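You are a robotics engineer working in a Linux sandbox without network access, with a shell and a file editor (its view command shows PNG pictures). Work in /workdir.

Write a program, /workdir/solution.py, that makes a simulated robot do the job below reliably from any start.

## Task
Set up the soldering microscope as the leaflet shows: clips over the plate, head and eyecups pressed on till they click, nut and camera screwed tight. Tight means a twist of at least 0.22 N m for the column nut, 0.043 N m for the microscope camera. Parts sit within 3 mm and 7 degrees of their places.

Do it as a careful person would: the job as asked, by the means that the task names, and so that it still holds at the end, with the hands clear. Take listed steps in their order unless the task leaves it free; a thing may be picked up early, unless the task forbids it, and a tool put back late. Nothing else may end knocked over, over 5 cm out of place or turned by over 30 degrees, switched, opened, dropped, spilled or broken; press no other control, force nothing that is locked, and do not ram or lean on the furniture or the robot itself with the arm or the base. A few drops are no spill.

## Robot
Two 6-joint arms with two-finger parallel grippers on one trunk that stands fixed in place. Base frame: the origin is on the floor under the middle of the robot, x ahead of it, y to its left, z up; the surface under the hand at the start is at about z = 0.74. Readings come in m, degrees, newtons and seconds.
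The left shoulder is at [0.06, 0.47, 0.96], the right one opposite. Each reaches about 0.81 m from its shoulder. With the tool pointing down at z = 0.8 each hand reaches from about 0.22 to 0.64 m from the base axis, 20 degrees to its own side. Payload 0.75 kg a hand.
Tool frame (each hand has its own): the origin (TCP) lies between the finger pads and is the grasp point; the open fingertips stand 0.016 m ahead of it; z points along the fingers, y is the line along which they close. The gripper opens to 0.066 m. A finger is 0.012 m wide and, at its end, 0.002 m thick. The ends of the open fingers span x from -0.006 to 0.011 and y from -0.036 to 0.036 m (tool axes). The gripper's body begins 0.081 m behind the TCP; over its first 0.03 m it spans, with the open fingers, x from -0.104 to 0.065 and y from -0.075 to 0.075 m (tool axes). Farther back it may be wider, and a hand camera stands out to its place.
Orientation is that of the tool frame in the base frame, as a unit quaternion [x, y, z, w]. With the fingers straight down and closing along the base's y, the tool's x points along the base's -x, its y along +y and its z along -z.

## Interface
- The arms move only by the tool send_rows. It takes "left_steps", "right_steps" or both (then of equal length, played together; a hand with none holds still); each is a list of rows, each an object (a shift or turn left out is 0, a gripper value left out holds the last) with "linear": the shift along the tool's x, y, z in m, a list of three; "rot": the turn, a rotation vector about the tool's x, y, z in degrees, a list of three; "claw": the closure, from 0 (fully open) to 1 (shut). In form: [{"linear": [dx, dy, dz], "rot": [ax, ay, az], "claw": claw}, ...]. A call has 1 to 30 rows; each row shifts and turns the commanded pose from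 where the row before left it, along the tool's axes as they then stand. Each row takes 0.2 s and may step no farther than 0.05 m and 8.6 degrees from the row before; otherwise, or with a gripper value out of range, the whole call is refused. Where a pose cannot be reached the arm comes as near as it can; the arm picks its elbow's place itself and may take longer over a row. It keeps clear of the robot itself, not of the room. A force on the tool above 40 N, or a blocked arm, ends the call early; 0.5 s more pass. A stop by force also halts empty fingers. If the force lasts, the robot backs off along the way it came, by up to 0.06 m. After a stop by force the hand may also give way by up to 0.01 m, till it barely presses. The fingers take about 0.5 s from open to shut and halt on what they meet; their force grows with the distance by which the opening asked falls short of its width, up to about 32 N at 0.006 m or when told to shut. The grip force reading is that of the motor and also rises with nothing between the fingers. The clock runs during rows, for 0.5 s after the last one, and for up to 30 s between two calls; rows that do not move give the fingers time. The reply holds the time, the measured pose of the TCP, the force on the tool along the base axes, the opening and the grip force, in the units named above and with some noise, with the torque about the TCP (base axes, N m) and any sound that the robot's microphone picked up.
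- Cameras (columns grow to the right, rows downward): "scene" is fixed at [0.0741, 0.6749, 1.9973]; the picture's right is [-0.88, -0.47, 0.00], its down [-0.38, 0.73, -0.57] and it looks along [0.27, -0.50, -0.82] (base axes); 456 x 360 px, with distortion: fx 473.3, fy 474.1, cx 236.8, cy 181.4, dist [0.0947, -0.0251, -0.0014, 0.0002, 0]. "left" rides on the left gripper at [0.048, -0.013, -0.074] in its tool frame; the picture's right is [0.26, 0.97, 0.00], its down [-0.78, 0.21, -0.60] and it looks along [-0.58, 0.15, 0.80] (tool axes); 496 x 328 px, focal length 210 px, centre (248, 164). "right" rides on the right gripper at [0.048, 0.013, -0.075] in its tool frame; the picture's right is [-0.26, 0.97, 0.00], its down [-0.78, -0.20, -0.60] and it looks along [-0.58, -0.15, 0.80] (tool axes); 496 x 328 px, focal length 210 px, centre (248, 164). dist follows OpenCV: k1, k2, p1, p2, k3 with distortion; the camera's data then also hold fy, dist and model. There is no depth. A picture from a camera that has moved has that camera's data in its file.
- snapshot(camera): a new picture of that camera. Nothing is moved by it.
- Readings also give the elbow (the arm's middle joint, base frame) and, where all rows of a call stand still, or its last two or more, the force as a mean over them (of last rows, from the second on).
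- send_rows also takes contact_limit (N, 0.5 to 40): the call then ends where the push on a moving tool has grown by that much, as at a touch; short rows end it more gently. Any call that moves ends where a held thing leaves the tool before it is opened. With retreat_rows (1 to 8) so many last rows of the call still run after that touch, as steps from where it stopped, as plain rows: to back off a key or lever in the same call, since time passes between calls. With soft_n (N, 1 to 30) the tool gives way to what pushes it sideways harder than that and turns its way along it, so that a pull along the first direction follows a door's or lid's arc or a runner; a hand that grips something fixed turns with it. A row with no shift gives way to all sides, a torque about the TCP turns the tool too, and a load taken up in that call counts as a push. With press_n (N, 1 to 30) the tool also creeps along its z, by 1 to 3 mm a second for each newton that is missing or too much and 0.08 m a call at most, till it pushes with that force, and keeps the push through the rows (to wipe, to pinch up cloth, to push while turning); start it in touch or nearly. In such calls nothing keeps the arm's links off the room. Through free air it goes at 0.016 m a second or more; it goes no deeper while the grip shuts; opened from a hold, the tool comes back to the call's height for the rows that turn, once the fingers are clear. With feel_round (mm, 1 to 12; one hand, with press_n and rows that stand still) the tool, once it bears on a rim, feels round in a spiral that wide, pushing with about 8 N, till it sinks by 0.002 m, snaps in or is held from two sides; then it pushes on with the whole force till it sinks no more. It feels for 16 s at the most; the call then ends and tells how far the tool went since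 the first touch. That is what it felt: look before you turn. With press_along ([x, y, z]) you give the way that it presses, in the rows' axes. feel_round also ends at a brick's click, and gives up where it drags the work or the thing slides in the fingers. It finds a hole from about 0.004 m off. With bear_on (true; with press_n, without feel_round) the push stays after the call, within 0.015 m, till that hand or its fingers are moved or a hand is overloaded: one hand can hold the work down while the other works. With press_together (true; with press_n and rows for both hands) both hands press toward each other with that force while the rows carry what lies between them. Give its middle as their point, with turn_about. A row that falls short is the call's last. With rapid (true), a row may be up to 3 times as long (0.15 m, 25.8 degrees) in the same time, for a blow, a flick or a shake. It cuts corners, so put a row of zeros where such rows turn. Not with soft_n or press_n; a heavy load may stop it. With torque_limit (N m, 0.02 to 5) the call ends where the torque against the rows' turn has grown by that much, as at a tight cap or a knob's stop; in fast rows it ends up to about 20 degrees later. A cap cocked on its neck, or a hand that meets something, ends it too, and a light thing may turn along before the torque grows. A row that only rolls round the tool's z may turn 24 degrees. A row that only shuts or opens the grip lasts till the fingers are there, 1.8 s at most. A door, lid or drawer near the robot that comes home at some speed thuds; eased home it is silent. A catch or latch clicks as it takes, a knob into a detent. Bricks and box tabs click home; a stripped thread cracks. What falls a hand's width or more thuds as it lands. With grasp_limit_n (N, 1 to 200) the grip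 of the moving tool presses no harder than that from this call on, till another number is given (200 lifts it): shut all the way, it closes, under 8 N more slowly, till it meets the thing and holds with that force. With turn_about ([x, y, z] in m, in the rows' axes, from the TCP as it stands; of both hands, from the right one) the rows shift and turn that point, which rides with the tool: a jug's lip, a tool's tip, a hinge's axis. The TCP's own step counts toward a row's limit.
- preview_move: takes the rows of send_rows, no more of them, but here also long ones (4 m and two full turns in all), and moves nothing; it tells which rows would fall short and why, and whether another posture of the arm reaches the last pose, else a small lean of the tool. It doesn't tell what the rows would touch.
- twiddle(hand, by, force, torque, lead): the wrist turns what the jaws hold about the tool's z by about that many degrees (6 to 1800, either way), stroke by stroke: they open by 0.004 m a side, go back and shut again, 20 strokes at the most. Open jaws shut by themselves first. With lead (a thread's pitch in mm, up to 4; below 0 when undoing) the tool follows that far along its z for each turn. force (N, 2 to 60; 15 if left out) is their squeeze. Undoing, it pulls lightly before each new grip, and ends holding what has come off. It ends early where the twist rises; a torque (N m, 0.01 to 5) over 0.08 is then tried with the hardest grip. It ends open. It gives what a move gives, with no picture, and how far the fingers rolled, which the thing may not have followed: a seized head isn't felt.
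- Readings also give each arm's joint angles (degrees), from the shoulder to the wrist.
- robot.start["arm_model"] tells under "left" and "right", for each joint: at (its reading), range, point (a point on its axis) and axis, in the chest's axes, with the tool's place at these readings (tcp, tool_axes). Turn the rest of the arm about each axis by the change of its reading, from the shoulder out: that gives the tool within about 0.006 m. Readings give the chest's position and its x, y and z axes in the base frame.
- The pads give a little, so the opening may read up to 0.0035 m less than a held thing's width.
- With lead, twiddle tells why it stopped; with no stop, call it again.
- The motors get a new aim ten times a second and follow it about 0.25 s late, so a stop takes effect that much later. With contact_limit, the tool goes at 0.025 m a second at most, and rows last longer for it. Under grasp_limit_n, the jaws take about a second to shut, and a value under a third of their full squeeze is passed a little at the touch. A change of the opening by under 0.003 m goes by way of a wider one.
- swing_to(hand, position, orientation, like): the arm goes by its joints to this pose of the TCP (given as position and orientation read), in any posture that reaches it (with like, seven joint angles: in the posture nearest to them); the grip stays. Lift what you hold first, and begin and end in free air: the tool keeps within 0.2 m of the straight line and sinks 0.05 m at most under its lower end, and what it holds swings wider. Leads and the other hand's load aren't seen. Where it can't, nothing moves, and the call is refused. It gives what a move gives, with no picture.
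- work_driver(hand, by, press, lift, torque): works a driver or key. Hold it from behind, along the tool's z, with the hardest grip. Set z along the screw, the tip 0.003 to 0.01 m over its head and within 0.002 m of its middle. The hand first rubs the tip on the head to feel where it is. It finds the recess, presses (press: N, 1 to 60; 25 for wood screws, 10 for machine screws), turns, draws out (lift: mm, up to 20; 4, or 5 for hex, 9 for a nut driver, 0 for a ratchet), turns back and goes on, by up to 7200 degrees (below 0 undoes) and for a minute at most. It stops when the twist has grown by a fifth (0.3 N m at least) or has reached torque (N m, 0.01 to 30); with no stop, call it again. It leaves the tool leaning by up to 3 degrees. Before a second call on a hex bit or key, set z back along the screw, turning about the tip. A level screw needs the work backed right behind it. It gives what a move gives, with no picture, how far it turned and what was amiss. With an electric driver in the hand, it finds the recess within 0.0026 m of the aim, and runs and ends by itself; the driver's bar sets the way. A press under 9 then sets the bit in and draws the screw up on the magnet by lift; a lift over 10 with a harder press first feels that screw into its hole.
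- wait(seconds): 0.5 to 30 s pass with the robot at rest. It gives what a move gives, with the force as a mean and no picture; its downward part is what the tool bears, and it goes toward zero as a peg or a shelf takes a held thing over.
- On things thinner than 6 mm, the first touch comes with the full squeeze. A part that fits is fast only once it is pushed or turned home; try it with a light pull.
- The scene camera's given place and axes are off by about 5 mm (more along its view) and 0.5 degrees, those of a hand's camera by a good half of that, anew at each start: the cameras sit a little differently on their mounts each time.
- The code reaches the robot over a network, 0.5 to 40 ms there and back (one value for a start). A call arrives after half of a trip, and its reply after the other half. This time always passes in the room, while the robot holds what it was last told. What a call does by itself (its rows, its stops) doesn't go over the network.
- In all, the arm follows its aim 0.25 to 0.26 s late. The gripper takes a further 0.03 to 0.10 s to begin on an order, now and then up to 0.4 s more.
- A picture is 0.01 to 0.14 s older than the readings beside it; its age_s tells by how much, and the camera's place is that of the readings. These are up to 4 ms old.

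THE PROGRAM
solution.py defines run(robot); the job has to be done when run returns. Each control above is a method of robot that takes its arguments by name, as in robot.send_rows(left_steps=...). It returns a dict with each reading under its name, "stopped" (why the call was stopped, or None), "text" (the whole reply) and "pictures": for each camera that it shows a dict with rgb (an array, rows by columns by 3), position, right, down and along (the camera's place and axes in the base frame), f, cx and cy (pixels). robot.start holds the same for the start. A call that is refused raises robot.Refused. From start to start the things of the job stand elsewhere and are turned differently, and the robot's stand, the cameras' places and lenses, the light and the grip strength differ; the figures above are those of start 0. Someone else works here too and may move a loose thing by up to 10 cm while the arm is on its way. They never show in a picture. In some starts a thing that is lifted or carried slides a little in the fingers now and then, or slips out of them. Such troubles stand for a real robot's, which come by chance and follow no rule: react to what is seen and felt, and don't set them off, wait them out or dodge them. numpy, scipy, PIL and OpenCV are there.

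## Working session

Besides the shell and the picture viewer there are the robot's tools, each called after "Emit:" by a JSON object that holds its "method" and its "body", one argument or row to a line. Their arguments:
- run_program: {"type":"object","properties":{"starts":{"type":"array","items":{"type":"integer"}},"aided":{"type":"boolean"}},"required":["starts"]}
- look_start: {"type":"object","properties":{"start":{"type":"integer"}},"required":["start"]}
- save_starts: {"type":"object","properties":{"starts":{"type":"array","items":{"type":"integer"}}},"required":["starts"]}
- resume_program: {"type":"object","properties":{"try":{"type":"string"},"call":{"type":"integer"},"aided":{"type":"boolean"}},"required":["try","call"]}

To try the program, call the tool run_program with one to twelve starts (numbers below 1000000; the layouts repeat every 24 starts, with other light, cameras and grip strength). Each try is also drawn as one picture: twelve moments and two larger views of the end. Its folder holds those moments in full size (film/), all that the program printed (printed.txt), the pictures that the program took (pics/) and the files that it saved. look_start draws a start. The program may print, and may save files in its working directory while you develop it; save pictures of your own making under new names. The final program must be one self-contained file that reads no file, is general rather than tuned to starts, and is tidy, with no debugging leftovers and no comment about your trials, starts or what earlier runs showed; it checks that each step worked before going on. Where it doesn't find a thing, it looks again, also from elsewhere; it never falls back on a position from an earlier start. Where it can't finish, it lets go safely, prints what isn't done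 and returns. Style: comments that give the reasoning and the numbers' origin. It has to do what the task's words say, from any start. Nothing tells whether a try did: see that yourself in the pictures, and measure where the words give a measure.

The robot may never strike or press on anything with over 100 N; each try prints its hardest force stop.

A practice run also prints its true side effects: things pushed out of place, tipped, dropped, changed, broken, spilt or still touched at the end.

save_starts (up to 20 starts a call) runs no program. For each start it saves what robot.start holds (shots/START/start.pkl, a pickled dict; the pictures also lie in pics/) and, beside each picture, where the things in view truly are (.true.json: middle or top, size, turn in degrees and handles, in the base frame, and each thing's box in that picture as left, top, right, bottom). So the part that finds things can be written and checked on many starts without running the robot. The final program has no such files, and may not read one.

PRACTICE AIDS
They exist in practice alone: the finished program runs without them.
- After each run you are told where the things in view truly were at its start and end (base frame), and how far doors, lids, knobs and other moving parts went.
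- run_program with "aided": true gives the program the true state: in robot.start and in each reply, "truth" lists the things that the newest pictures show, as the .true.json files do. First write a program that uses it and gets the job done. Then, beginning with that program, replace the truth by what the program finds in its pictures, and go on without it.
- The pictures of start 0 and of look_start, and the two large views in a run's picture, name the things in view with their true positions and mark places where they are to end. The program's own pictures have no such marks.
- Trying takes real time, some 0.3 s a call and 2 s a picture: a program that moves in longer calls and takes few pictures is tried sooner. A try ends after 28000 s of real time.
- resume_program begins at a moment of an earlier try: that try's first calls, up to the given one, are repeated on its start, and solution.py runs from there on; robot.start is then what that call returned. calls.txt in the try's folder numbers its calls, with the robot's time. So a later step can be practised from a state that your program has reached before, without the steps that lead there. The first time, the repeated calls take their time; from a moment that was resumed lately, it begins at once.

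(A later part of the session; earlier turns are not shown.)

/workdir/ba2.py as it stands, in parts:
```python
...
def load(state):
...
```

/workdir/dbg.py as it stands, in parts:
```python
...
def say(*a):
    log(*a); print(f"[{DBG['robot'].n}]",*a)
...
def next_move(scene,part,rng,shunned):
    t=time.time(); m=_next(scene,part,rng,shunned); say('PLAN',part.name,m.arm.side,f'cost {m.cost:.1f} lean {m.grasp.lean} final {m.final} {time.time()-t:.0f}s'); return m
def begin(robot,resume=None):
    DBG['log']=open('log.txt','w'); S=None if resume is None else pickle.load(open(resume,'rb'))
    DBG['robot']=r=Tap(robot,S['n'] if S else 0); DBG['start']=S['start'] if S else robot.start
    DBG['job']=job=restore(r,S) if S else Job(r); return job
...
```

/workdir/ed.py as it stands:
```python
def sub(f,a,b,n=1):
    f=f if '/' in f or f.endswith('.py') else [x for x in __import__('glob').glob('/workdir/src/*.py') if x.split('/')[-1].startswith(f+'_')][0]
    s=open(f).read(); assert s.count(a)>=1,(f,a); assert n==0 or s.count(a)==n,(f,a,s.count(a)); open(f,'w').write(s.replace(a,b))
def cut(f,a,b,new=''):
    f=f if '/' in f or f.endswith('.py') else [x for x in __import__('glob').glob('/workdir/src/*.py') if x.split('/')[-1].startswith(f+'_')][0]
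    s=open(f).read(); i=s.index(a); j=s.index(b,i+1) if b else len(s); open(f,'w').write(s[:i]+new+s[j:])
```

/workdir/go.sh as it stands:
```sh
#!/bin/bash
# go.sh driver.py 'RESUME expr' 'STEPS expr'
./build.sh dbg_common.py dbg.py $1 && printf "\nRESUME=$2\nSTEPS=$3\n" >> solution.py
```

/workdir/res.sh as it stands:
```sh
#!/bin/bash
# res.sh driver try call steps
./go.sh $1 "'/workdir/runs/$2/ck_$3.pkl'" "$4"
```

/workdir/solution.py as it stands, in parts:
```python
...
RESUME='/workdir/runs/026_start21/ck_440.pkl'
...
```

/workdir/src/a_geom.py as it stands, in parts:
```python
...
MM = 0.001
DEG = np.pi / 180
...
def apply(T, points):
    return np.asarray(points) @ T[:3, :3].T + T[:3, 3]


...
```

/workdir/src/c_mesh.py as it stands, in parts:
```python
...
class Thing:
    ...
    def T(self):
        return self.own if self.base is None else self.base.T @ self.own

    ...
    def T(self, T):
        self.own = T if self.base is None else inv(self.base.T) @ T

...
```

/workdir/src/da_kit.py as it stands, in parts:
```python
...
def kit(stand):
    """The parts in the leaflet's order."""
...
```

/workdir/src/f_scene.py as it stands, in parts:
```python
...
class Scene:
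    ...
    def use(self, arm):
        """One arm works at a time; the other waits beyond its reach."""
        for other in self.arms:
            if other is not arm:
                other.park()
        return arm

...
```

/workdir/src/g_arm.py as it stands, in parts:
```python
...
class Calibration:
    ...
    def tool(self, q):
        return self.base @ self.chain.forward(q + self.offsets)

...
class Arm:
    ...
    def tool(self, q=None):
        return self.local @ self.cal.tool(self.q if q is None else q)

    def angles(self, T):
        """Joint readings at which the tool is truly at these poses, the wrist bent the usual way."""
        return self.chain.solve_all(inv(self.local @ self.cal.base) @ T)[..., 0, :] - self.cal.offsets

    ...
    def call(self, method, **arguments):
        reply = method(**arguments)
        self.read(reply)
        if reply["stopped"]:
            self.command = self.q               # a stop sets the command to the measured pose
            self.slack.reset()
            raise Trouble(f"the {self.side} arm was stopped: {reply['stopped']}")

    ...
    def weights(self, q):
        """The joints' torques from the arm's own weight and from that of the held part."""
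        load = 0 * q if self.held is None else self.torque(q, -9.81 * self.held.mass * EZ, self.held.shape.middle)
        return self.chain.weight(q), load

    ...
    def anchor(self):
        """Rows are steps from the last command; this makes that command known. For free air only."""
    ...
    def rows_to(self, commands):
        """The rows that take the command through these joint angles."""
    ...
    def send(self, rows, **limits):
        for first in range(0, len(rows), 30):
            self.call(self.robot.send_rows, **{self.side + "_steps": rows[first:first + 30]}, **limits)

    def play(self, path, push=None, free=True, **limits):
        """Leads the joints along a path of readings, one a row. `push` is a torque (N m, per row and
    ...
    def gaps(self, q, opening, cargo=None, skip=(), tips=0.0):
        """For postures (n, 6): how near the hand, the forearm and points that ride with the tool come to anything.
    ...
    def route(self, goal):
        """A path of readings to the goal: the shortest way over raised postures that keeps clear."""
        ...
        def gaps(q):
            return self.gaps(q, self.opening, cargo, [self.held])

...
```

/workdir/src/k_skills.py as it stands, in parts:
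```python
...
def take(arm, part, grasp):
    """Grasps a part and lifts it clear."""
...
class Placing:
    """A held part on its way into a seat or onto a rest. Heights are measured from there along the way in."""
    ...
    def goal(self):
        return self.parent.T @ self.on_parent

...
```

Emit:
{"method": "resume_program", "body": {
  "try": "026_start21",
  "call": 440
}}

```text
start 21: the program ran to its end; ended at 870 s after 66 calls; force stops 0; side effects: none; picture: runs/028_start21/film.png
truly, at the start (base frame, m): stage plate middle [0.271, 0.173, 0.753], turned -123.0 degrees; stage clip middle [0.38, 0.428, 0.745], turned 129.0 degrees; stage clip middle [0.341, 0.346, 0.753], turned -174.0 degrees; long spacer middle [0.441, 0.306, 0.785], turned 88.0 degrees; focus arm middle [0.444, 0.236, 0.773], turned -90.0 degrees; red collar middle [0.362, 0.12, 0.754], turned 84.0 degrees; ring light middle [0.501, 0.404, 0.759], turned 5.0 degrees; zoom body middle [0.579, -0.038, 0.785], turned 63.0 degrees; eyepiece middle [0.394, -0.205, 0.773], turned 71.0 degrees; eyepiece middle [0.317, -0.453, 0.765], turned -30.0 degrees; camera adapter middle [0.312, -0.267, 0.776], turned -132.0 degrees; column nut middle [0.492, 0.336, 0.756], turned -90.0 degrees; microscope head middle [0.394, -0.4, 0.781], turned 94.0 degrees; eyecup middle [0.589, 0.046, 0.748], turned -127.0 degrees; eyecup middle [0.497, -0.384, 0.754], turned -78.0 degrees; microscope camera middle [0.607, -0.118, 0.761], turned -96.0 degrees
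truly, at the end (base frame, m): stage plate middle [0.352, 0.002, 0.773], turned -148.0 degrees; stage clip middle [0.38, 0.428, 0.745], turned 129.0 degrees; stage clip middle [0.37, 0.035, 0.776], turned -25.0 degrees; long spacer middle [0.458, 0.001, 0.819], turned 90.0 degrees; focus arm middle [0.4, 0.002, 0.882], turned -90.0 degrees; red collar middle [0.458, 0.002, 0.913], turned 89.0 degrees; ring light middle [0.353, 0.002, 0.865], turned -54.0 degrees; zoom body middle [0.579, -0.038, 0.785], turned 63.0 degrees; eyepiece middle [0.394, -0.205, 0.773], turned 71.0 degrees; eyepiece middle [0.317, -0.453, 0.765], turned -30.0 degrees; camera adapter middle [0.312, -0.267, 0.776], turned -132.0 degrees; column nut middle [0.458, 0.002, 0.927], turned 1.0 degrees; microscope head middle [0.394, -0.401, 0.781], turned 94.0 degrees; eyecup middle [0.589, 0.046, 0.748], turned -127.0 degrees; eyecup middle [0.497, -0.384, 0.754], turned -78.0 degrees; microscope camera middle [0.607, -0.118, 0.761], turned -96.0 degrees
[446] 65 1.5 10/17 11/28 z 0.91
[450] 65 4 10/14 11/19 z 0.9
[454] 65 7 10/27 10/41 z 0.9
[458] 65 11 10/23 11/29 z 0.9
[462] 50 1.5 13/27 13/37 z 0.93
[466] 50 4 12/15 14/28 z 0.93
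[470] 50 7 12/27 12/24 z 0.92
[474] 50 11 13/12 12/40 z 0.92
[478] 38 1.5 13/40 16/52 z 0.94
[482] 38 4 14/34 14/9 z 0.94
[486] 38 7 14/43 4/32 z 0.94
[490] 38 11 14/49 14/41 z 0.94
[494] 26 1.5 17/42 18/61 z 0.96
[498] 26 4 17/48 17/124 z 0.96
[502] 26 7 17/32 10/27 z 0.97
[506] 26 11 15/41 17/114 z 0.96
```

```bash
cd /workdir && cat > x4.py <<'E'
def run(robot):
    job=begin(robot,RESUME); sc=job.scene; part=job.kit[8]
    try:
        move=next_move(sc,part,job.rng,[]); arm=sc.use(move.arm); part.T=part.T@move.taken; take(arm,part,move.grasp)
        pl=Placing(arm,move.target,move.final); arm.local=np.eye(4); goal=arm.angles(pl.tool(pl.entry+22*MM)); path=arm.route(goal)
        say('goal',pl.goal[:3,3]*1000,'q',np.degrees(arm.q),np.degrees(goal),len(path))
        def show(t): say(t,arm.tool()[:3,3]*1000,np.degrees(arm.q),np.array(arm.reply['right_wrist_force']),np.array(arm.reply['right_moment'])*10,round(arm.opening*1000,1))
        show('lifted'); arm.anchor(); show('anchored')
        for q in path[:6]:
            say('   aim',arm.tool(q)[:3,3]*1000,arm.gaps(q[None],arm.opening,apply(arm.hold,part.skin),[part])*1000); arm.play(q,free=False); show('row')
    except Exception: say(traceback.format_exc()[-300:]); show('after')
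E
./res.sh x4.py 026_start21 440 '[]'
```

```text
2192 solution.py
```

Emit:
{"method": "resume_program", "body": {
  "try": "026_start21",
  "call": 440
}}

```text
start 21: the program ran to its end; ended at 800 s after 16 calls; force stops 1, the hardest at 40 N; side effects: mi zoom is still touched; picture: runs/029_start21/film.png
truly, at the start (base frame, m): stage plate middle [0.271, 0.173, 0.753], turned -123.0 degrees; stage clip middle [0.38, 0.428, 0.745], turned 129.0 degrees; stage clip middle [0.341, 0.346, 0.753], turned -174.0 degrees; long spacer middle [0.441, 0.306, 0.785], turned 88.0 degrees; focus arm middle [0.444, 0.236, 0.773], turned -90.0 degrees; red collar middle [0.362, 0.12, 0.754], turned 84.0 degrees; ring light middle [0.501, 0.404, 0.759], turned 5.0 degrees; zoom body middle [0.579, -0.038, 0.785], turned 63.0 degrees; eyepiece middle [0.394, -0.205, 0.773], turned 71.0 degrees; eyepiece middle [0.317, -0.453, 0.765], turned -30.0 degrees; camera adapter middle [0.312, -0.267, 0.776], turned -132.0 degrees; column nut middle [0.492, 0.336, 0.756], turned -90.0 degrees; microscope head middle [0.394, -0.4, 0.781], turned 94.0 degrees; eyecup middle [0.589, 0.046, 0.748], turned -127.0 degrees; eyecup middle [0.497, -0.384, 0.754], turned -78.0 degrees; microscope camera middle [0.607, -0.118, 0.761], turned -96.0 degrees
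truly, at the end (base frame, m): stage plate middle [0.352, 0.002, 0.773], turned -148.0 degrees; stage clip middle [0.38, 0.428, 0.745], turned 129.0 degrees; stage clip middle [0.37, 0.035, 0.776], turned -25.0 degrees; long spacer middle [0.458, 0.001, 0.819], turned 90.0 degrees; focus arm middle [0.4, 0.002, 0.882], turned -90.0 degrees; red collar middle [0.458, 0.002, 0.913], turned 89.0 degrees; ring light middle [0.353, 0.002, 0.865], turned -54.0 degrees; zoom body middle [0.571, -0.044, 0.806], turned 63.0 degrees; eyepiece middle [0.394, -0.205, 0.773], turned 71.0 degrees; eyepiece middle [0.317, -0.453, 0.765], turned -30.0 degrees; camera adapter middle [0.312, -0.267, 0.776], turned -132.0 degrees; column nut middle [0.458, 0.002, 0.927], turned 1.0 degrees; microscope head middle [0.394, -0.401, 0.781], turned 94.0 degrees; eyecup middle [0.589, 0.046, 0.748], turned -127.0 degrees; eyecup middle [0.497, -0.384, 0.754], turned -78.0 degrees; microscope camera middle [0.607, -0.118, 0.761], turned -96.0 degrees
[440] PLAN zoom body right cost 3.3 lean 40 final False 5s
[453] goal [279.6 142.7 748. ] q [ 36.4  53.2  54.6  15.4  36.3 -24.4] [ 72.1  46.9  67.1 -26.5  33.9  36. ] 24
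[453] lifted [573.5 -35.9 848.1] [ 36.4  53.2  54.6  15.4  36.3 -24.4] [  3.6   1.8 -10.4] [ 1.4 -0.9 -0.4] 54.8
[454] anchored [574.3 -34.4 851.6] [ 36.4  53.1  54.5  15.7  36.  -24. ] [-0.1  0.7 -4.3] [-1.7  1.1  0.4] 54.8
[454]    aim [571.4 -37.8 859.9] [18.2]
[455] row [572.7 -38.7 849.1] [ 36.1  52.8  55.2  15.9  36.7 -24.3] [ 24.5  17.7 -13. ] [ 0.7  0.  -0.4] 54.8
[455]    aim [564.1 -44.6 893.8] [30.]
[456] ine 1073, in call
    raise Trouble(f"the {self.side} arm was stopped: {reply['stopped']}")
<run_path>.Trouble: the right arm was stopped: stopped in row 1 (right hand): the force on the tool passed its limit at 40 N (the readings are from after the stop); the commanded pose is now the measured one

[456] after [564.7 -44.8 835.2] [ 36.1  52.6  57.2  15.5  37.2 -24.3] [-10.3  -7.6  -1.4] [-0.4  1.4  0.5] 54.8
```

```bash
cd /workdir && cat > x4.py <<'E'
def run(robot):
    job=begin(robot,RESUME); sc=job.scene; part=job.kit[8]
    try:
        move=next_move(sc,part,job.rng,[]); arm=sc.use(move.arm); part.T=part.T@move.taken; take(arm,part,move.grasp)
        def show(t): say(t,np.round(np.degrees(arm.q[1:3]),2).tolist(),'cmd-q',np.round(np.degrees(arm.command-arm.q)[1:3],2).tolist(),np.array(arm.reply['right_wrist_force']))
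        show('lifted'); say(*arm.weights(arm.q)); job.robot.snapshot(camera='scene')
        def go(t,d,n=1):
            for _ in range(n):
                arm.send(arm.rows_to([arm.command+np.r_[0,d,0,0,0]*DEG])); show(t)
        go('sh up',[-.6,0],5); go('el down',[0,.6],4); go('sh up',[-.6,0],3); go('el up',[0,-.6],4); go('sh down',[.6,0],7)
    except Exception: say(traceback.format_exc()[-200:]); show('after')
E
./res.sh x4.py 026_start21 440 '[]'
```

```text
2192 solution.py
```

Emit:
{"method": "resume_program", "body": {
  "try": "026_start21",
  "call": 440
}}

```text
start 21: the program ran to its end; ended at 814 s after 37 calls; force stops 0; side effects: mi zoom is still touched; picture: runs/030_start21/film.png
truly, at the start (base frame, m): stage plate middle [0.271, 0.173, 0.753], turned -123.0 degrees; stage clip middle [0.38, 0.428, 0.745], turned 129.0 degrees; stage clip middle [0.341, 0.346, 0.753], turned -174.0 degrees; long spacer middle [0.441, 0.306, 0.785], turned 88.0 degrees; focus arm middle [0.444, 0.236, 0.773], turned -90.0 degrees; red collar middle [0.362, 0.12, 0.754], turned 84.0 degrees; ring light middle [0.501, 0.404, 0.759], turned 5.0 degrees; zoom body middle [0.579, -0.038, 0.785], turned 63.0 degrees; eyepiece middle [0.394, -0.205, 0.773], turned 71.0 degrees; eyepiece middle [0.317, -0.453, 0.765], turned -30.0 degrees; camera adapter middle [0.312, -0.267, 0.776], turned -132.0 degrees; column nut middle [0.492, 0.336, 0.756], turned -90.0 degrees; microscope head middle [0.394, -0.4, 0.781], turned 94.0 degrees; eyecup middle [0.589, 0.046, 0.748], turned -127.0 degrees; eyecup middle [0.497, -0.384, 0.754], turned -78.0 degrees; microscope camera middle [0.607, -0.118, 0.761], turned -96.0 degrees
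truly, at the end (base frame, m): stage plate middle [0.352, 0.002, 0.773], turned -148.0 degrees; stage clip middle [0.38, 0.428, 0.745], turned 129.0 degrees; stage clip middle [0.37, 0.035, 0.776], turned -25.0 degrees; long spacer middle [0.458, 0.001, 0.819], turned 90.0 degrees; focus arm middle [0.4, 0.002, 0.882], turned -90.0 degrees; red collar middle [0.458, 0.002, 0.913], turned 89.0 degrees; ring light middle [0.353, 0.002, 0.865], turned -54.0 degrees; zoom body middle [0.587, -0.032, 0.858], turned 62.0 degrees; eyepiece middle [0.394, -0.205, 0.773], turned 71.0 degrees; eyepiece middle [0.317, -0.453, 0.765], turned -30.0 degrees; camera adapter middle [0.312, -0.267, 0.776], turned -132.0 degrees; column nut middle [0.458, 0.002, 0.927], turned 1.0 degrees; microscope head middle [0.394, -0.401, 0.781], turned 94.0 degrees; eyecup middle [0.589, 0.046, 0.748], turned -127.0 degrees; eyecup middle [0.497, -0.384, 0.754], turned -78.0 degrees; microscope camera middle [0.607, -0.118, 0.761], turned -96.0 degrees
[440] PLAN zoom body right cost 3.3 lean 40 final False 5s
[453] lifted [52.46, 55.16] cmd-q [-3.12, -0.8] [ 6.2  3.1 -9.7]
[453] [ 0.   9.2  4.  -0.1  0.4  0. ] [ 0.   2.8  1.7 -0.1  0.5 -0. ]
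[455] sh up [51.71, 55.28] cmd-q [-2.97, -0.93] [10.5  8.4 -7.5]
[456] sh up [51.4, 55.1] cmd-q [-3.26, -0.75] [ 3.8  3.2 -9.3]
[457] sh up [50.48, 55.26] cmd-q [-2.94, -0.9] [ 8.1  5.9 -7.6]
[458] sh up [50.14, 55.19] cmd-q [-3.2, -0.83] [  4.    3.3 -10.3]
[459] sh up [49.41, 55.14] cmd-q [-3.07, -0.79] [ 9.6  5.  -8.6]
[460] el down [49.28, 55.46] cmd-q [-2.94, -0.5] [16.6 11.9 -6.7]
[461] el down [49.21, 55.96] cmd-q [-2.87, -0.4] [14.6 11.2 -6.8]
[462] el down [49.13, 56.53] cmd-q [-2.8, -0.37] [15.1 11.2 -6. ]
[463] el down [49.0, 57.39] cmd-q [-2.67, -0.63] [15.1 10.7 -7. ]
[464] sh up [48.84, 57.18] cmd-q [-3.1, -0.43] [15.2 11.9 -5.9]
[465] sh up [47.95, 57.63] cmd-q [-2.81, -0.88] [16.7 13.2 -6.2]
[466] sh up [47.55, 57.51] cmd-q [-3.01, -0.76] [ 8.3  5.9 -8.6]
[467] el up [47.54, 57.13] cmd-q [-3.0, -0.97] [10.3  8.9 -6.7]
[468] el up [47.4, 56.81] cmd-q [-2.86, -1.25] [ 6.7  4.7 -7.9]
[469] el up [47.31, 56.66] cmd-q [-2.77, -1.7] [ 3.7  3.9 -8.6]
[470] el up [47.34, 56.02] cmd-q [-2.8, -1.66] [ 2.1  1.9 -8.8]
[471] sh down [47.31, 55.71] cmd-q [-2.17, -1.36] [-2.  -2.5 -7.2]
[472] sh down [47.32, 55.51] cmd-q [-1.59, -1.16] [-8.1 -5.  -4.6]
[473] sh down [47.29, 55.52] cmd-q [-0.96, -1.16] [-7.7 -6.2 -2.8]
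[474] sh down [47.37, 55.62] cmd-q [-0.44, -1.26] [-4.5 -2.5 -0.3]
[475] sh down [48.11, 55.48] cmd-q [-0.57, -1.12] [-10.1  -7.4  -2.4]
[476] sh down [48.59, 55.54] cmd-q [-0.45, -1.18] [-6.8 -5.6 -0.9]
[477] sh down [49.39, 55.37] cmd-q [-0.66, -1.01] [-7.4 -5.2 -0.7]
```

```bash
cd /workdir && python - <<'E'
from ed import *
sub('x4.py',"go('sh up',[-.6,0],5); go('el down',[0,.6],4); go('sh up',[-.6,0],3); go('el up',[0,-.6],4); go('sh down',[.6,0],7)","arm.anchor(); show('anchor'); go('both',[-.45,.3],9); arm.anchor(); show('anchor'); go('big',[-2,1],2); go('back',[2,-1],3); go('big',[-2,1],3)")
E
./res.sh x4.py 026_start21 440 '[]'
```

```text
2192 solution.py
```

Emit:
{"method": "resume_program", "body": {
  "try": "026_start21",
  "call": 440
}}

```text
start 21: the program ran to its end; ended at 810 s after 32 calls; force stops 0; side effects: mi zoom is still touched; picture: runs/031_start21/film.png
truly, at the start (base frame, m): stage plate middle [0.271, 0.173, 0.753], turned -123.0 degrees; stage clip middle [0.38, 0.428, 0.745], turned 129.0 degrees; stage clip middle [0.341, 0.346, 0.753], turned -174.0 degrees; long spacer middle [0.441, 0.306, 0.785], turned 88.0 degrees; focus arm middle [0.444, 0.236, 0.773], turned -90.0 degrees; red collar middle [0.362, 0.12, 0.754], turned 84.0 degrees; ring light middle [0.501, 0.404, 0.759], turned 5.0 degrees; zoom body middle [0.579, -0.038, 0.785], turned 63.0 degrees; eyepiece middle [0.394, -0.205, 0.773], turned 71.0 degrees; eyepiece middle [0.317, -0.453, 0.765], turned -30.0 degrees; camera adapter middle [0.312, -0.267, 0.776], turned -132.0 degrees; column nut middle [0.492, 0.336, 0.756], turned -90.0 degrees; microscope head middle [0.394, -0.4, 0.781], turned 94.0 degrees; eyecup middle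 [0.589, 0.046, 0.748], turned -127.0 degrees; eyecup middle [0.497, -0.384, 0.754], turned -78.0 degrees; microscope camera middle [0.607, -0.118, 0.761], turned -96.0 degrees
truly, at the end (base frame, m): stage plate middle [0.352, 0.002, 0.773], turned -148.0 degrees; stage clip middle [0.38, 0.428, 0.745], turned 129.0 degrees; stage clip middle [0.37, 0.035, 0.776], turned -25.0 degrees; long spacer middle [0.458, 0.001, 0.819], turned 90.0 degrees; focus arm middle [0.4, 0.002, 0.882], turned -90.0 degrees; red collar middle [0.458, 0.002, 0.913], turned 89.0 degrees; ring light middle [0.353, 0.002, 0.865], turned -54.0 degrees; zoom body middle [0.575, -0.036, 0.841], turned 61.0 degrees; eyepiece middle [0.394, -0.205, 0.773], turned 71.0 degrees; eyepiece middle [0.317, -0.453, 0.765], turned -30.0 degrees; camera adapter middle [0.312, -0.267, 0.776], turned -132.0 degrees; column nut middle [0.458, 0.002, 0.927], turned 1.0 degrees; microscope head middle [0.394, -0.401, 0.781], turned 94.0 degrees; eyecup middle [0.589, 0.046, 0.748], turned -127.0 degrees; eyecup middle [0.497, -0.384, 0.754], turned -78.0 degrees; microscope camera middle [0.607, -0.118, 0.761], turned -96.0 degrees
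[440] PLAN zoom body right cost 3.3 lean 40 final False 5s
[452] lifted [55.2, 54.88] cmd-q [-5.75, -0.88] [ 17.6  13.9 -19.4]
[452] [ 0.   9.3  3.9 -0.1  0.4  0. ] [ 0.   2.8  1.6 -0.1  0.4 -0. ]
[454] anchor [55.13, 54.75] cmd-q [-1.96, -0.9] [ 1.9  2.2 -5. ]
[455] both [55.1, 54.79] cmd-q [-2.38, -0.64] [ 4.9  4.3 -6.4]
[456] both [55.07, 54.85] cmd-q [-2.8, -0.4] [ 6.1  4.7 -7.8]
[457] both [55.06, 54.76] cmd-q [-3.25, -0.01] [16.2 12.1 -8.5]
[458] both [54.62, 55.24] cmd-q [-3.26, -0.19] [14.  10.5 -9.5]
[459] both [54.25, 55.28] cmd-q [-3.33, 0.07] [13.7  8.9 -9.3]
[460] both [53.37, 56.3] cmd-q [-2.9, -0.65] [17.5 12.1 -8.2]
[461] both [52.97, 56.46] cmd-q [-2.95, -0.51] [16.7 11.  -8.3]
[462] both [52.81, 56.34] cmd-q [-3.25, -0.09] [14.2 10.3 -9.5]
[463] both [51.94, 57.49] cmd-q [-2.82, -0.94] [15.7 11.6 -9. ]
[464] anchor [52.0, 57.3] cmd-q [-2.08, -0.84] [-2.1 -0.7 -3.7]
[465] big [51.03, 57.96] cmd-q [-3.1, -0.51] [15.1 11.3 -7.4]
[466] big [49.08, 58.7] cmd-q [-3.16, -0.24] [13.6 10.5 -8.2]
[467] back [49.07, 58.62] cmd-q [-1.15, -1.16] [-2.9 -2.1 -2.5]
[468] back [50.48, 58.07] cmd-q [-0.56, -1.62] [-12.3  -8.3  -1.9]
[469] back [52.61, 57.13] cmd-q [-0.69, -1.67] [-12.2  -8.2  -0.2]
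[470] big [52.58, 57.17] cmd-q [-2.66, -0.72] [ 4.3  3.1 -6.9]
[471] big [50.83, 58.0] cmd-q [-2.9, -0.55] [15.1 11.2 -7.8]
[472] big [48.9, 58.9] cmd-q [-2.98, -0.45] [15.4 11.2 -7.4]
```

```bash
cd /workdir && for r in 029 030 031; do grep -A3 "grip 0.0" runs/${r}_start21/log.txt | cut -c1-170; done; tail -34 runs/031_start21/calls.txt | head -16; tail -18 runs/029_start21/calls.txt; python - <<'E'
import pickle
S=pickle.load(open('shots/21/start.pkl','rb')); print(S.keys()); print(S['arm_model']['right'].keys())
E
```

```text
[451]   grip 0.0 -> 54.8 33.2 [ 0.6  0.6  1.3  0.1 -0.2  0.3]
[452]    mass zoom body 0.15 +- 0.05
[452]   line 30 miss [ 1.9  3.9  3.8  1.2 -0.3 -0. ] F [  3.6   1.8 -10.4]
[453] look local [ 0. -0.  0.  0.  0. -0.] stand [0.3 0.5 0.2] 0.00 | held 0.64/670 d[ 1.5 -0.1  0.2 -0.   0.2  0. ] 
[451]   grip 0.0 -> 54.6 32.5 [ 0.9  1.2  2.1  0.1 -0.2 -0.1]
[452]    mass zoom body 0.30 +- 0.05
[452]   line 30 miss [ 3.5  2.2  7.4  1.  -0.3 -0.8] F [ 6.2  3.1 -9.7]
[453] look local [-0.   0.1  0.2  0.1  0.  -0. ] stand [0.4 0.5 0.3] 0.00 | held 0.66/659 d[ 2.1 -0.1  0.5  0.2 -0.1 -0.1] 
[450]   grip 0.0 -> 55.0 33.6 [ 0.5  0.2  0.3  0.1 -0.1  0. ]
[451]    mass zoom body 0.71 +- 0.05
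[451]   line 30 miss [ -2.1   0.3 -23.8  -0.2   1.8  -0.3] F [ 17.6  13.9 -19.4]
[452] look local [ 0.2 -0.1  0.1  0.  -0.  -0.1] stand [0.4 0.5 0.3] 0.00 | held 0.63/651 d[ 0.5 -0.1 -0.4  0.2 -0.2 -0.1] 
439 772.0 s send_rows
440 772.0 s snapshot
441 779.0 s swing_to
442 783.6 s send_rows
443 784.4 s swing_to
444 789.0 s send_rows
445 789.0 s snapshot
446 790.5 s send_rows
447 790.5 s snapshot
448 791.9 s send_rows
449 793.0 s send_rows
450 794.6 s send_rows
451 796.0 s send_rows
452 796.0 s snapshot
453 796.2 s snapshot
454 797.0 s swing_to
439 772.0 s send_rows
440 772.0 s snapshot
441 779.0 s swing_to
442 783.5 s send_rows
443 784.3 s swing_to
444 788.9 s send_rows
445 788.9 s snapshot
446 790.4 s send_rows
447 790.5 s snapshot
448 791.9 s send_rows
449 793.1 s send_rows
450 793.8 s send_rows
451 794.9 s send_rows
452 796.2 s send_rows
453 796.3 s snapshot
454 798.3 s swing_to
455 799.0 s send_rows
456 799.9 s send_rows
dict_keys(['stopped', 'text', 't', 'left_position', 'left_orientation', 'left_wrist_force', 'left_moment', 'left_gripper_width', 'left_finger_force', 'left_joint angles', 'left_elbow', 'right_position', 'right_orientation', 'right_wrist_force', 'right_moment', 'right_gripper_width', 'right_finger_force', 'right_joint angles', 'right_elbow', 'chest position', 'chest axes', 'pictures', 'arm_model'])
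dict_keys(['at', 'range', 'point', 'axis', 'slides', 'tcp', 'tool_axes'])
```

```bash
cd /workdir && cat > x4.py <<'E'
def run(robot):
    job=begin(robot,RESUME); sc=job.scene; part=job.kit[8]
    try:
        move=next_move(sc,part,job.rng,[]); arm=sc.use(move.arm); part.T=part.T@move.taken; take(arm,part,move.grasp)
        arm.anchor()
        def Q(s,e): return np.r_[q0[0],s*DEG,e*DEG,q0[3:]]
        q0=arm.q.copy()
        def slow(q): arm.play(np.linspace(arm.q,q,int(np.abs(q-arm.q).max()/DEG/.8)+2)[1:],free=False)
        for e0 in (55,45,70):
          s0=48-(e0-55)/2; slow(Q(s0,e0)); say('posture',s0,e0,arm.weights(arm.q)[0][1]+arm.weights(arm.q)[1][1])
          for el in (0,1.5,-.5):
            out=[]
            for rate in (.7,1.5,2.5,4):
                n=int(round(7/rate)); path=np.linspace(Q(s0,e0),Q(s0-7,e0+7*el),n+1)[1:]
                try: arm.play(path,free=False); out.append(f"{np.degrees(arm.command-arm.q)[1]:.1f}/{np.linalg.norm(arm.reply['right_wrist_force']):.0f}")
                except Trouble as e: out.append('STOP'+str(e)[41:48]); arm.anchor()
                arm.play(np.linspace(arm.q,Q(s0,e0),4)[1:],free=False)
            say(el,*out)
    except Exception: say(traceback.format_exc()[-200:])
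E
./res.sh x4.py 026_start21 440 '[]'
```

```text
2200 solution.py
```

Emit:
{"method": "resume_program", "body": {
  "try": "026_start21",
  "call": 440
}}

```text
start 21: the program ran to its end; ended at 798 s after 14 calls; force stops 1, the hardest at 40 N; side effects: mi zoom is still touched; mi zoom does not stay where it was left; picture: runs/032_start21/film.png
truly, at the start (base frame, m): stage plate middle [0.271, 0.173, 0.753], turned -123.0 degrees; stage clip middle [0.38, 0.428, 0.745], turned 129.0 degrees; stage clip middle [0.341, 0.346, 0.753], turned -174.0 degrees; long spacer middle [0.441, 0.306, 0.785], turned 88.0 degrees; focus arm middle [0.444, 0.236, 0.773], turned -90.0 degrees; red collar middle [0.362, 0.12, 0.754], turned 84.0 degrees; ring light middle [0.501, 0.404, 0.759], turned 5.0 degrees; zoom body middle [0.579, -0.038, 0.785], turned 63.0 degrees; eyepiece middle [0.394, -0.205, 0.773], turned 71.0 degrees; eyepiece middle [0.317, -0.453, 0.765], turned -30.0 degrees; camera adapter middle [0.312, -0.267, 0.776], turned -132.0 degrees; column nut middle [0.492, 0.336, 0.756], turned -90.0 degrees; microscope head middle [0.394, -0.4, 0.781], turned 94.0 degrees; eyecup middle [0.589, 0.046, 0.748], turned -127.0 degrees; eyecup middle [0.497, -0.384, 0.754], turned -78.0 degrees; microscope camera middle [0.607, -0.118, 0.761], turned -96.0 degrees
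truly, at the end (base frame, m): stage plate middle [0.352, 0.002, 0.773], turned -148.0 degrees; stage clip middle [0.38, 0.428, 0.745], turned 129.0 degrees; stage clip middle [0.37, 0.035, 0.776], turned -25.0 degrees; long spacer middle [0.458, 0.001, 0.819], turned 90.0 degrees; focus arm middle [0.4, 0.002, 0.882], turned -90.0 degrees; red collar middle [0.458, 0.002, 0.913], turned 89.0 degrees; ring light middle [0.353, 0.002, 0.865], turned -54.0 degrees; zoom body middle [0.583, -0.028, 0.831], turned 62.0 degrees; eyepiece middle [0.394, -0.205, 0.773], turned 71.0 degrees; eyepiece middle [0.317, -0.453, 0.765], turned -30.0 degrees; camera adapter middle [0.312, -0.267, 0.776], turned -132.0 degrees; column nut middle [0.458, 0.002, 0.927], turned 1.0 degrees; microscope head middle [0.394, -0.401, 0.781], turned 94.0 degrees; eyecup middle [0.589, 0.046, 0.748], turned -127.0 degrees; eyecup middle [0.497, -0.384, 0.754], turned -78.0 degrees; microscope camera middle [0.607, -0.118, 0.761], turned -96.0 degrees
[440] PLAN zoom body right cost 3.3 lean 40 final False 4s
[454] h>.Trouble: the right arm was stopped: stopped in row 6 (right hand): the force on the tool passed its limit at 40 N (the readings are from after the stop); the commanded pose is now the measured one
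```

```bash
cd /workdir && cat > x4.py <<'E'
def run(robot):
    job=begin(robot,RESUME); sc=job.scene; part=job.kit[8]
    try:
        move=next_move(sc,part,job.rng,[]); arm=sc.use(move.arm); part.T=part.T@move.taken; take(arm,part,move.grasp)
        def off(): return np.degrees(arm.command-arm.q)[1]
        def go(d,n=1): arm.send(arm.rows_to([arm.command+np.r_[0,d,0,0,0]*DEG*k/n for k in range(1,n+1)]))
        def up():
            go([-3.0-off(),0]); q=arm.q[1]; go([-2.,0],3); s=f'{np.degrees(q):.0f}:{off():.1f}'
            if off()<-3.8:
                arm.call(job.robot.wait,seconds=1.); s+=f'w{off():.1f}'
                if off()<-3.8: go([0,-.8]); s+=f'e{off():.1f}'; go([0,.8])
                if off()<-3.8: go([-2.8-off(),0]); go([-.8,0]); s+=f'r{off():.1f}'
            return s
        for k in range(3):
            say('T',round(arm.weights(arm.q)[0][1]+arm.weights(arm.q)[1][1],1),*[up() for _ in range(5)]); go([(50*DEG-arm.q[1])/DEG-.6-off(),0],3)
        go([-3,0]); go([0,-10],3)
        for k in range(2):
            say('T',round(arm.weights(arm.q)[0][1]+arm.weights(arm.q)[1][1],1),*[up() for _ in range(5)]); go([(55*DEG-arm.q[1])/DEG-.6-off(),0],3)
    except Exception: say(traceback.format_exc()[-200:])
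E
./res.sh x4.py 026_start21 440 '[]'
```

```text
2200 solution.py
```

Emit:
{"method": "resume_program", "body": {
  "try": "026_start21",
  "call": 440
}}

```text
start 21: the program ran to its end; ended at 847 s after 63 calls; force stops 1, the hardest at 40 N; side effects: mi zoom is still touched; mi zoom does not stay where it was left; picture: runs/033_start21/film.png
truly, at the start (base frame, m): stage plate middle [0.271, 0.173, 0.753], turned -123.0 degrees; stage clip middle [0.38, 0.428, 0.745], turned 129.0 degrees; stage clip middle [0.341, 0.346, 0.753], turned -174.0 degrees; long spacer middle [0.441, 0.306, 0.785], turned 88.0 degrees; focus arm middle [0.444, 0.236, 0.773], turned -90.0 degrees; red collar middle [0.362, 0.12, 0.754], turned 84.0 degrees; ring light middle [0.501, 0.404, 0.759], turned 5.0 degrees; zoom body middle [0.579, -0.038, 0.785], turned 63.0 degrees; eyepiece middle [0.394, -0.205, 0.773], turned 71.0 degrees; eyepiece middle [0.317, -0.453, 0.765], turned -30.0 degrees; camera adapter middle [0.312, -0.267, 0.776], turned -132.0 degrees; column nut middle [0.492, 0.336, 0.756], turned -90.0 degrees; microscope head middle [0.394, -0.4, 0.781], turned 94.0 degrees; eyecup middle [0.589, 0.046, 0.748], turned -127.0 degrees; eyecup middle [0.497, -0.384, 0.754], turned -78.0 degrees; microscope camera middle [0.607, -0.118, 0.761], turned -96.0 degrees
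truly, at the end (base frame, m): stage plate middle [0.352, 0.002, 0.773], turned -148.0 degrees; stage clip middle [0.38, 0.428, 0.745], turned 129.0 degrees; stage clip middle [0.37, 0.035, 0.776], turned -25.0 degrees; long spacer middle [0.458, 0.001, 0.819], turned 90.0 degrees; focus arm middle [0.4, 0.002, 0.882], turned -90.0 degrees; red collar middle [0.458, 0.002, 0.913], turned 89.0 degrees; ring light middle [0.353, 0.002, 0.865], turned -54.0 degrees; zoom body middle [0.61, -0.012, 0.868], turned 62.0 degrees; eyepiece middle [0.394, -0.205, 0.773], turned 71.0 degrees; eyepiece middle [0.317, -0.453, 0.765], turned -30.0 degrees; camera adapter middle [0.312, -0.267, 0.776], turned -132.0 degrees; column nut middle [0.458, 0.002, 0.927], turned 1.0 degrees; microscope head middle [0.394, -0.401, 0.781], turned 94.0 degrees; eyecup middle [0.589, 0.046, 0.748], turned -127.0 degrees; eyecup middle [0.497, -0.384, 0.754], turned -78.0 degrees; microscope camera middle [0.607, -0.118, 0.761], turned -96.0 degrees
[440] PLAN zoom body right cost 3.3 lean 40 final False 4s
[462] T 12.0 53:-3.1 51:-2.7 49:-3.0 47:-2.9 45:-3.0
[473] T 12.0 51:-3.1 48:-2.7 46:-3.0 44:-2.7 42:-2.4
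[484] T 12.0 50:-2.8 47:-2.7 45:-2.7 42:-2.3 39:-2.4
[497] T 12.2 47:-2.2 45:-2.5 42:-2.4 39:-2.2 37:-2.1
[503] h>.Trouble: the right arm was stopped: stopped in row 1 (right hand): the force on the tool passed its limit at 40 N (the readings are from after the stop); the commanded pose is now the measured one
```

```bash
cd /workdir && python - <<'E'
import json,glob,numpy as np
for s in range(24):
    D={}
    for f in glob.glob(f'shots/{s}/pics/*.true.json'):
        J=json.load(open(f)); J=J if isinstance(J,list) else J.get('things',J)
        for t in J: D[t['name']]=t
    out=[]
    for n in('zoom body','microscope head','focus arm'):
        if n in D:
            c=np.array(D[n]['centre']); out.append(f"{n[:5]} {c[0]:.2f},{c[1]:.2f} d{min(np.hypot(c[0]-.06,c[1]-y) for y in(.47,-.47)):.2f} t{D[n].get('tilt')}")
    print(s,*out,sep=' | ')
E
tail -8 runs/033_start21/calls.txt
```

```text
0 | zoom  0.64,-0.15 d0.66 t0 | micro 0.54,-0.41 d0.48 t0 | focus 0.49,0.14 d0.55 t0
1 | zoom  0.53,0.01 d0.66 t0 | micro 0.47,-0.25 d0.46 t0 | focus 0.39,0.29 d0.38 t0
2 | zoom  0.57,-0.16 d0.60 t0 | micro 0.56,-0.28 d0.54 t10 | focus 0.44,0.24 d0.45 t0
3 | zoom  0.61,-0.07 d0.68 t0 | micro 0.44,-0.41 d0.38 t13 | focus 0.44,0.24 d0.45 t0
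4 | zoom  0.47,-0.23 d0.48 t0 | micro 0.28,-0.36 d0.24 t0 | focus 0.44,0.24 d0.45 t0
5 | zoom  0.66,-0.17 d0.68 t0 | micro 0.56,-0.33 d0.52 t10 | focus 0.62,0.02 d0.71 t3
6 | zoom  0.63,-0.13 d0.66 t90 | micro 0.45,-0.32 d0.42 t0 | focus 0.44,0.24 d0.45 t0
7 | zoom  0.47,-0.11 d0.55 t0 | micro 0.60,-0.25 d0.59 t19 | focus 0.49,0.29 d0.47 t0
8 | zoom  0.32,-0.17 d0.40 t0 | micro 0.37,-0.09 d0.49 t0 | focus 0.39,0.39 d0.34 t0
9 | zoom  0.60,0.01 d0.71 t0 | micro 0.65,-0.21 d0.64 t0 | focus 0.44,0.29 d0.43 t0
10 | micro 0.38,-0.59 d0.34 t15 | focus 0.44,0.04 d0.58 t0
11 | zoom  0.67,-0.05 d0.74 t0 | micro 0.62,-0.17 d0.63 t0 | focus 0.49,0.29 d0.47 t0
12 | zoom  0.43,-0.16 d0.48 t0 | micro 0.45,-0.29 d0.43 t0 | focus 0.44,0.24 d0.45 t0
13 | zoom  0.56,0.02 d0.67 t0 | micro 0.41,-0.13 d0.49 t0 | focus 0.39,0.39 d0.34 t0
14 | zoom  0.60,-0.14 d0.63 t0 | micro 0.46,-0.37 d0.41 t0 | focus 0.44,0.24 d0.45 t0
15 | zoom  0.61,-0.06 d0.69 t90 | micro 0.61,-0.13 d0.65 t0 | focus 0.44,0.34 d0.41 t0
16 | zoom  0.45,-0.06 d0.57 t0 | micro 0.42,-0.57 d0.38 t0 | focus 0.44,0.04 d0.58 t0
17 | zoom  0.63,-0.15 d0.65 t90 | micro 0.49,-0.34 d0.45 t0 | focus 0.44,0.24 d0.45 t0
18 | zoom  0.39,-0.08 d0.51 t0 | micro 0.49,-0.20 d0.51 t0 | focus 0.44,0.29 d0.43 t0
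19 | zoom  0.46,-0.34 d0.42 t0 | micro 0.64,-0.31 d0.60 t0 | focus 0.44,0.14 d0.51 t0
20 | zoom  0.58,-0.19 d0.59 t0 | micro 0.69,-0.36 d0.64 t0 | focus 0.46,0.03 d0.59 t0
21 | zoom  0.58,-0.04 d0.68 t0 | micro 0.39,-0.40 d0.34 t11 | focus 0.44,0.24 d0.45 t0
22 | zoom  0.25,-0.30 d0.25 t0 | micro 0.57,-0.18 d0.59 t0 | focus 0.39,0.29 d0.38 t0
23 | zoom  0.53,-0.07 d0.62 t0 | micro 0.60,-0.20 d0.61 t0 | focus 0.44,0.34 d0.41 t0
496 838.0 s send_rows
497 839.1 s send_rows
498 841.6 s send_rows
499 842.4 s send_rows
500 843.6 s send_rows
501 845.1 s wait
502 845.8 s send_rows
503 846.7 s send_rows
```

```bash
cd /workdir && cat > x4.py <<'E'
def run(robot):
    job=begin(robot,RESUME); sc=job.scene; part=job.kit[8]
    try:
        move=next_move(sc,part,job.rng,[]); arm=sc.use(move.arm); part.T=part.T@move.taken; take(arm,part,move.grasp)
        def off(): return np.degrees(arm.command-arm.q)[1]
        def go(d,n=1,j=1): arm.send(arm.rows_to([arm.command+np.eye(6)[j]*d*DEG*k/n for k in range(1,n+1)]))
        def T(): return round(sum(arm.weights(arm.q))[1],1)
        arm.anchor(); go(-8,4,2); go(-30,6,0)
        def trial(steps):
            out=[]; arm.anchor(); o=off()
            for s in steps:
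                q=arm.q[1]; go(o-s-off()); out.append(f'{np.degrees(q-arm.q[1]):.1f}')
            say('T',T(),'q',np.degrees(arm.q[[1,2,4]]),f'centre {o:.1f}',*out); arm.anchor()
        S=[.9,1.2,1.5,1.8,2.2,2.6,3.2]
        for q2,q3,q5 in((54,48,36),(56,40,36),(60,32,36),(64,26,30),(68,24,10)):
            g=np.r_[arm.q[0],q2*DEG,q3*DEG,0,q5*DEG,arm.q[5]]; g[1]=max(g[1],arm.q[1]+.01)
            arm.play(np.linspace(arm.q,g,6)[1:],free=False); trial(S)
    except Exception: say(traceback.format_exc()[-200:])
E
./res.sh x4.py 026_start21 440 '[]'
```

```text
2199 solution.py
```

Emit:
{"method": "resume_program", "body": {
  "try": "026_start21",
  "call": 440
}}

```text
start 21: the program ran to its end; ended at 814 s after 34 calls; force stops 1, the hardest at 40 N; side effects: mi zoom is still touched; mi zoom does not stay where it was left; picture: runs/034_start21/film.png
truly, at the start (base frame, m): stage plate middle [0.271, 0.173, 0.753], turned -123.0 degrees; stage clip middle [0.38, 0.428, 0.745], turned 129.0 degrees; stage clip middle [0.341, 0.346, 0.753], turned -174.0 degrees; long spacer middle [0.441, 0.306, 0.785], turned 88.0 degrees; focus arm middle [0.444, 0.236, 0.773], turned -90.0 degrees; red collar middle [0.362, 0.12, 0.754], turned 84.0 degrees; ring light middle [0.501, 0.404, 0.759], turned 5.0 degrees; zoom body middle [0.579, -0.038, 0.785], turned 63.0 degrees; eyepiece middle [0.394, -0.205, 0.773], turned 71.0 degrees; eyepiece middle [0.317, -0.453, 0.765], turned -30.0 degrees; camera adapter middle [0.312, -0.267, 0.776], turned -132.0 degrees; column nut middle [0.492, 0.336, 0.756], turned -90.0 degrees; microscope head middle [0.394, -0.4, 0.781], turned 94.0 degrees; eyecup middle [0.589, 0.046, 0.748],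 turned -127.0 degrees; eyecup middle [0.497, -0.384, 0.754], turned -78.0 degrees; microscope camera middle [0.607, -0.118, 0.761], turned -96.0 degrees
truly, at the end (base frame, m): stage plate middle [0.352, 0.002, 0.773], turned -148.0 degrees; stage clip middle [0.38, 0.428, 0.745], turned 129.0 degrees; stage clip middle [0.37, 0.035, 0.776], turned -25.0 degrees; long spacer middle [0.458, 0.001, 0.819], turned 90.0 degrees; focus arm middle [0.4, 0.002, 0.882], turned -90.0 degrees; red collar middle [0.458, 0.002, 0.913], turned 89.0 degrees; ring light middle [0.353, 0.002, 0.865], turned -54.0 degrees; zoom body middle [0.789, -0.394, 0.899], turned 36.0 degrees; eyepiece middle [0.394, -0.205, 0.773], turned 71.0 degrees; eyepiece middle [0.317, -0.453, 0.765], turned -30.0 degrees; camera adapter middle [0.312, -0.267, 0.776], turned -132.0 degrees; column nut middle [0.458, 0.002, 0.927], turned 1.0 degrees; microscope head middle [0.394, -0.401, 0.781], turned 94.0 degrees; eyecup middle [0.589, 0.046, 0.748], turned -127.0 degrees; eyecup middle [0.497, -0.384, 0.754], turned -78.0 degrees; microscope camera middle [0.607, -0.118, 0.761], turned -96.0 degrees
[440] PLAN zoom body right cost 3.3 lean 40 final False 3s
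[464] T 12.4 q [53.1 47.1 35.1] centre -2.2 -0.0 0.1 0.3 1.1 0.1 0.0 -0.1
[474] h>.Trouble: the right arm was stopped: stopped in row 1 (right hand): the force on the tool passed its limit at 40 N (the readings are from after the stop); the commanded pose is now the measured one
```

```bash
cd /workdir && python - <<'E'
from ed import *
sub('x4.py',"S=[.9,1.2,1.5,1.8,2.2,2.6,3.2]","S=[1.1,1.3,1.3,1.5,1.5,1.7,1.7,1.9]")
sub('x4.py',"((54,48,36),(56,40,36),(60,32,36),(64,26,30),(68,24,10))","((56,40,36),(60,32,36),(64,26,30),(68,24,10))")
sub('x4.py',"    except Exception","""        for q3,q5 in((24,60),(24,100),(45,70)):
            g=arm.q.copy(); g[2]=q3*DEG; g[4]=q5*DEG; arm.play(np.linspace(arm.q,g,8)[1:],free=False); trial(S[:6])
    except Exception""")
sub('x4.py',"arm.anchor(); go(-8,4,2); go(-30,6,0)","arm.anchor(); go(-8,4,2); go(-42,8,0)")
sub('x4.py',"((24,60),(24,100),(45,70))","((24,50),(24,110))")
E
./res.sh x4.py 026_start21 440 '[]'
```

```text
2201 solution.py
```

Emit:
{"method": "resume_program", "body": {
  "try": "026_start21",
  "call": 440
}}

```text
start 21: the program ran to its end; ended at 854 s after 78 calls; force stops 0; side effects: mi zoom is still touched; picture: runs/035_start21/film.png
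truly, at the start (base frame, m): stage plate middle [0.271, 0.173, 0.753], turned -123.0 degrees; stage clip middle [0.38, 0.428, 0.745], turned 129.0 degrees; stage clip middle [0.341, 0.346, 0.753], turned -174.0 degrees; long spacer middle [0.441, 0.306, 0.785], turned 88.0 degrees; focus arm middle [0.444, 0.236, 0.773], turned -90.0 degrees; red collar middle [0.362, 0.12, 0.754], turned 84.0 degrees; ring light middle [0.501, 0.404, 0.759], turned 5.0 degrees; zoom body middle [0.579, -0.038, 0.785], turned 63.0 degrees; eyepiece middle [0.394, -0.205, 0.773], turned 71.0 degrees; eyepiece middle [0.317, -0.453, 0.765], turned -30.0 degrees; camera adapter middle [0.312, -0.267, 0.776], turned -132.0 degrees; column nut middle [0.492, 0.336, 0.756], turned -90.0 degrees; microscope head middle [0.394, -0.4, 0.781], turned 94.0 degrees; eyecup middle [0.589, 0.046, 0.748], turned -127.0 degrees; eyecup middle [0.497, -0.384, 0.754], turned -78.0 degrees; microscope camera middle [0.607, -0.118, 0.761], turned -96.0 degrees
truly, at the end (base frame, m): stage plate middle [0.352, 0.002, 0.773], turned -148.0 degrees; stage clip middle [0.38, 0.428, 0.745], turned 129.0 degrees; stage clip middle [0.37, 0.035, 0.776], turned -25.0 degrees; long spacer middle [0.458, 0.001, 0.819], turned 90.0 degrees; focus arm middle [0.4, 0.002, 0.882], turned -90.0 degrees; red collar middle [0.458, 0.002, 0.913], turned 89.0 degrees; ring light middle [0.353, 0.002, 0.865], turned -54.0 degrees; zoom body middle [0.555, -0.535, 0.841], turned 37.0 degrees; eyepiece middle [0.394, -0.205, 0.773], turned 71.0 degrees; eyepiece middle [0.317, -0.453, 0.765], turned -30.0 degrees; camera adapter middle [0.312, -0.267, 0.776], turned -132.0 degrees; column nut middle [0.458, 0.002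, 0.927], turned 1.0 degrees; microscope head middle [0.394, -0.401, 0.781], turned 94.0 degrees; eyecup middle [0.589, 0.046, 0.748], turned -127.0 degrees; eyecup middle [0.497, -0.384, 0.754], turned -78.0 degrees; microscope camera middle [0.607, -0.118, 0.761], turned -96.0 degrees
[440] PLAN zoom body right cost 3.3 lean 40 final False 3s
[466] T 12.7 q [57.4 38.9 35.1] centre -2.2 0.2 0.0 0.0 0.0 0.0 0.1 -0.0 0.1
[477] T 12.9 q [59.8 31.5 35. ] centre -2.2 -0.2 0.0 0.3 -0.0 0.1 0.0 -0.1 0.1
[488] T 13.1 q [62.8 27.5 26.7] centre -2.4 -0.3 0.1 -0.2 -0.0 0.2 0.2 0.1 0.8
[499] T 13.4 q [67.8 23.5  7.9] centre -3.5 0.5 -0.6 -0.1 -0.5 0.5 -1.3 2.5 0.1
[508] T 12.9 q [66.6 24.4 48.8] centre -2.3 0.6 -0.0 -0.1 0.2 -0.3 -0.3
[517] T 11.4 q [ 66.1  19.7 112.6] centre -1.3 0.0 -0.1 0.7 0.1 0.5 -0.2
```

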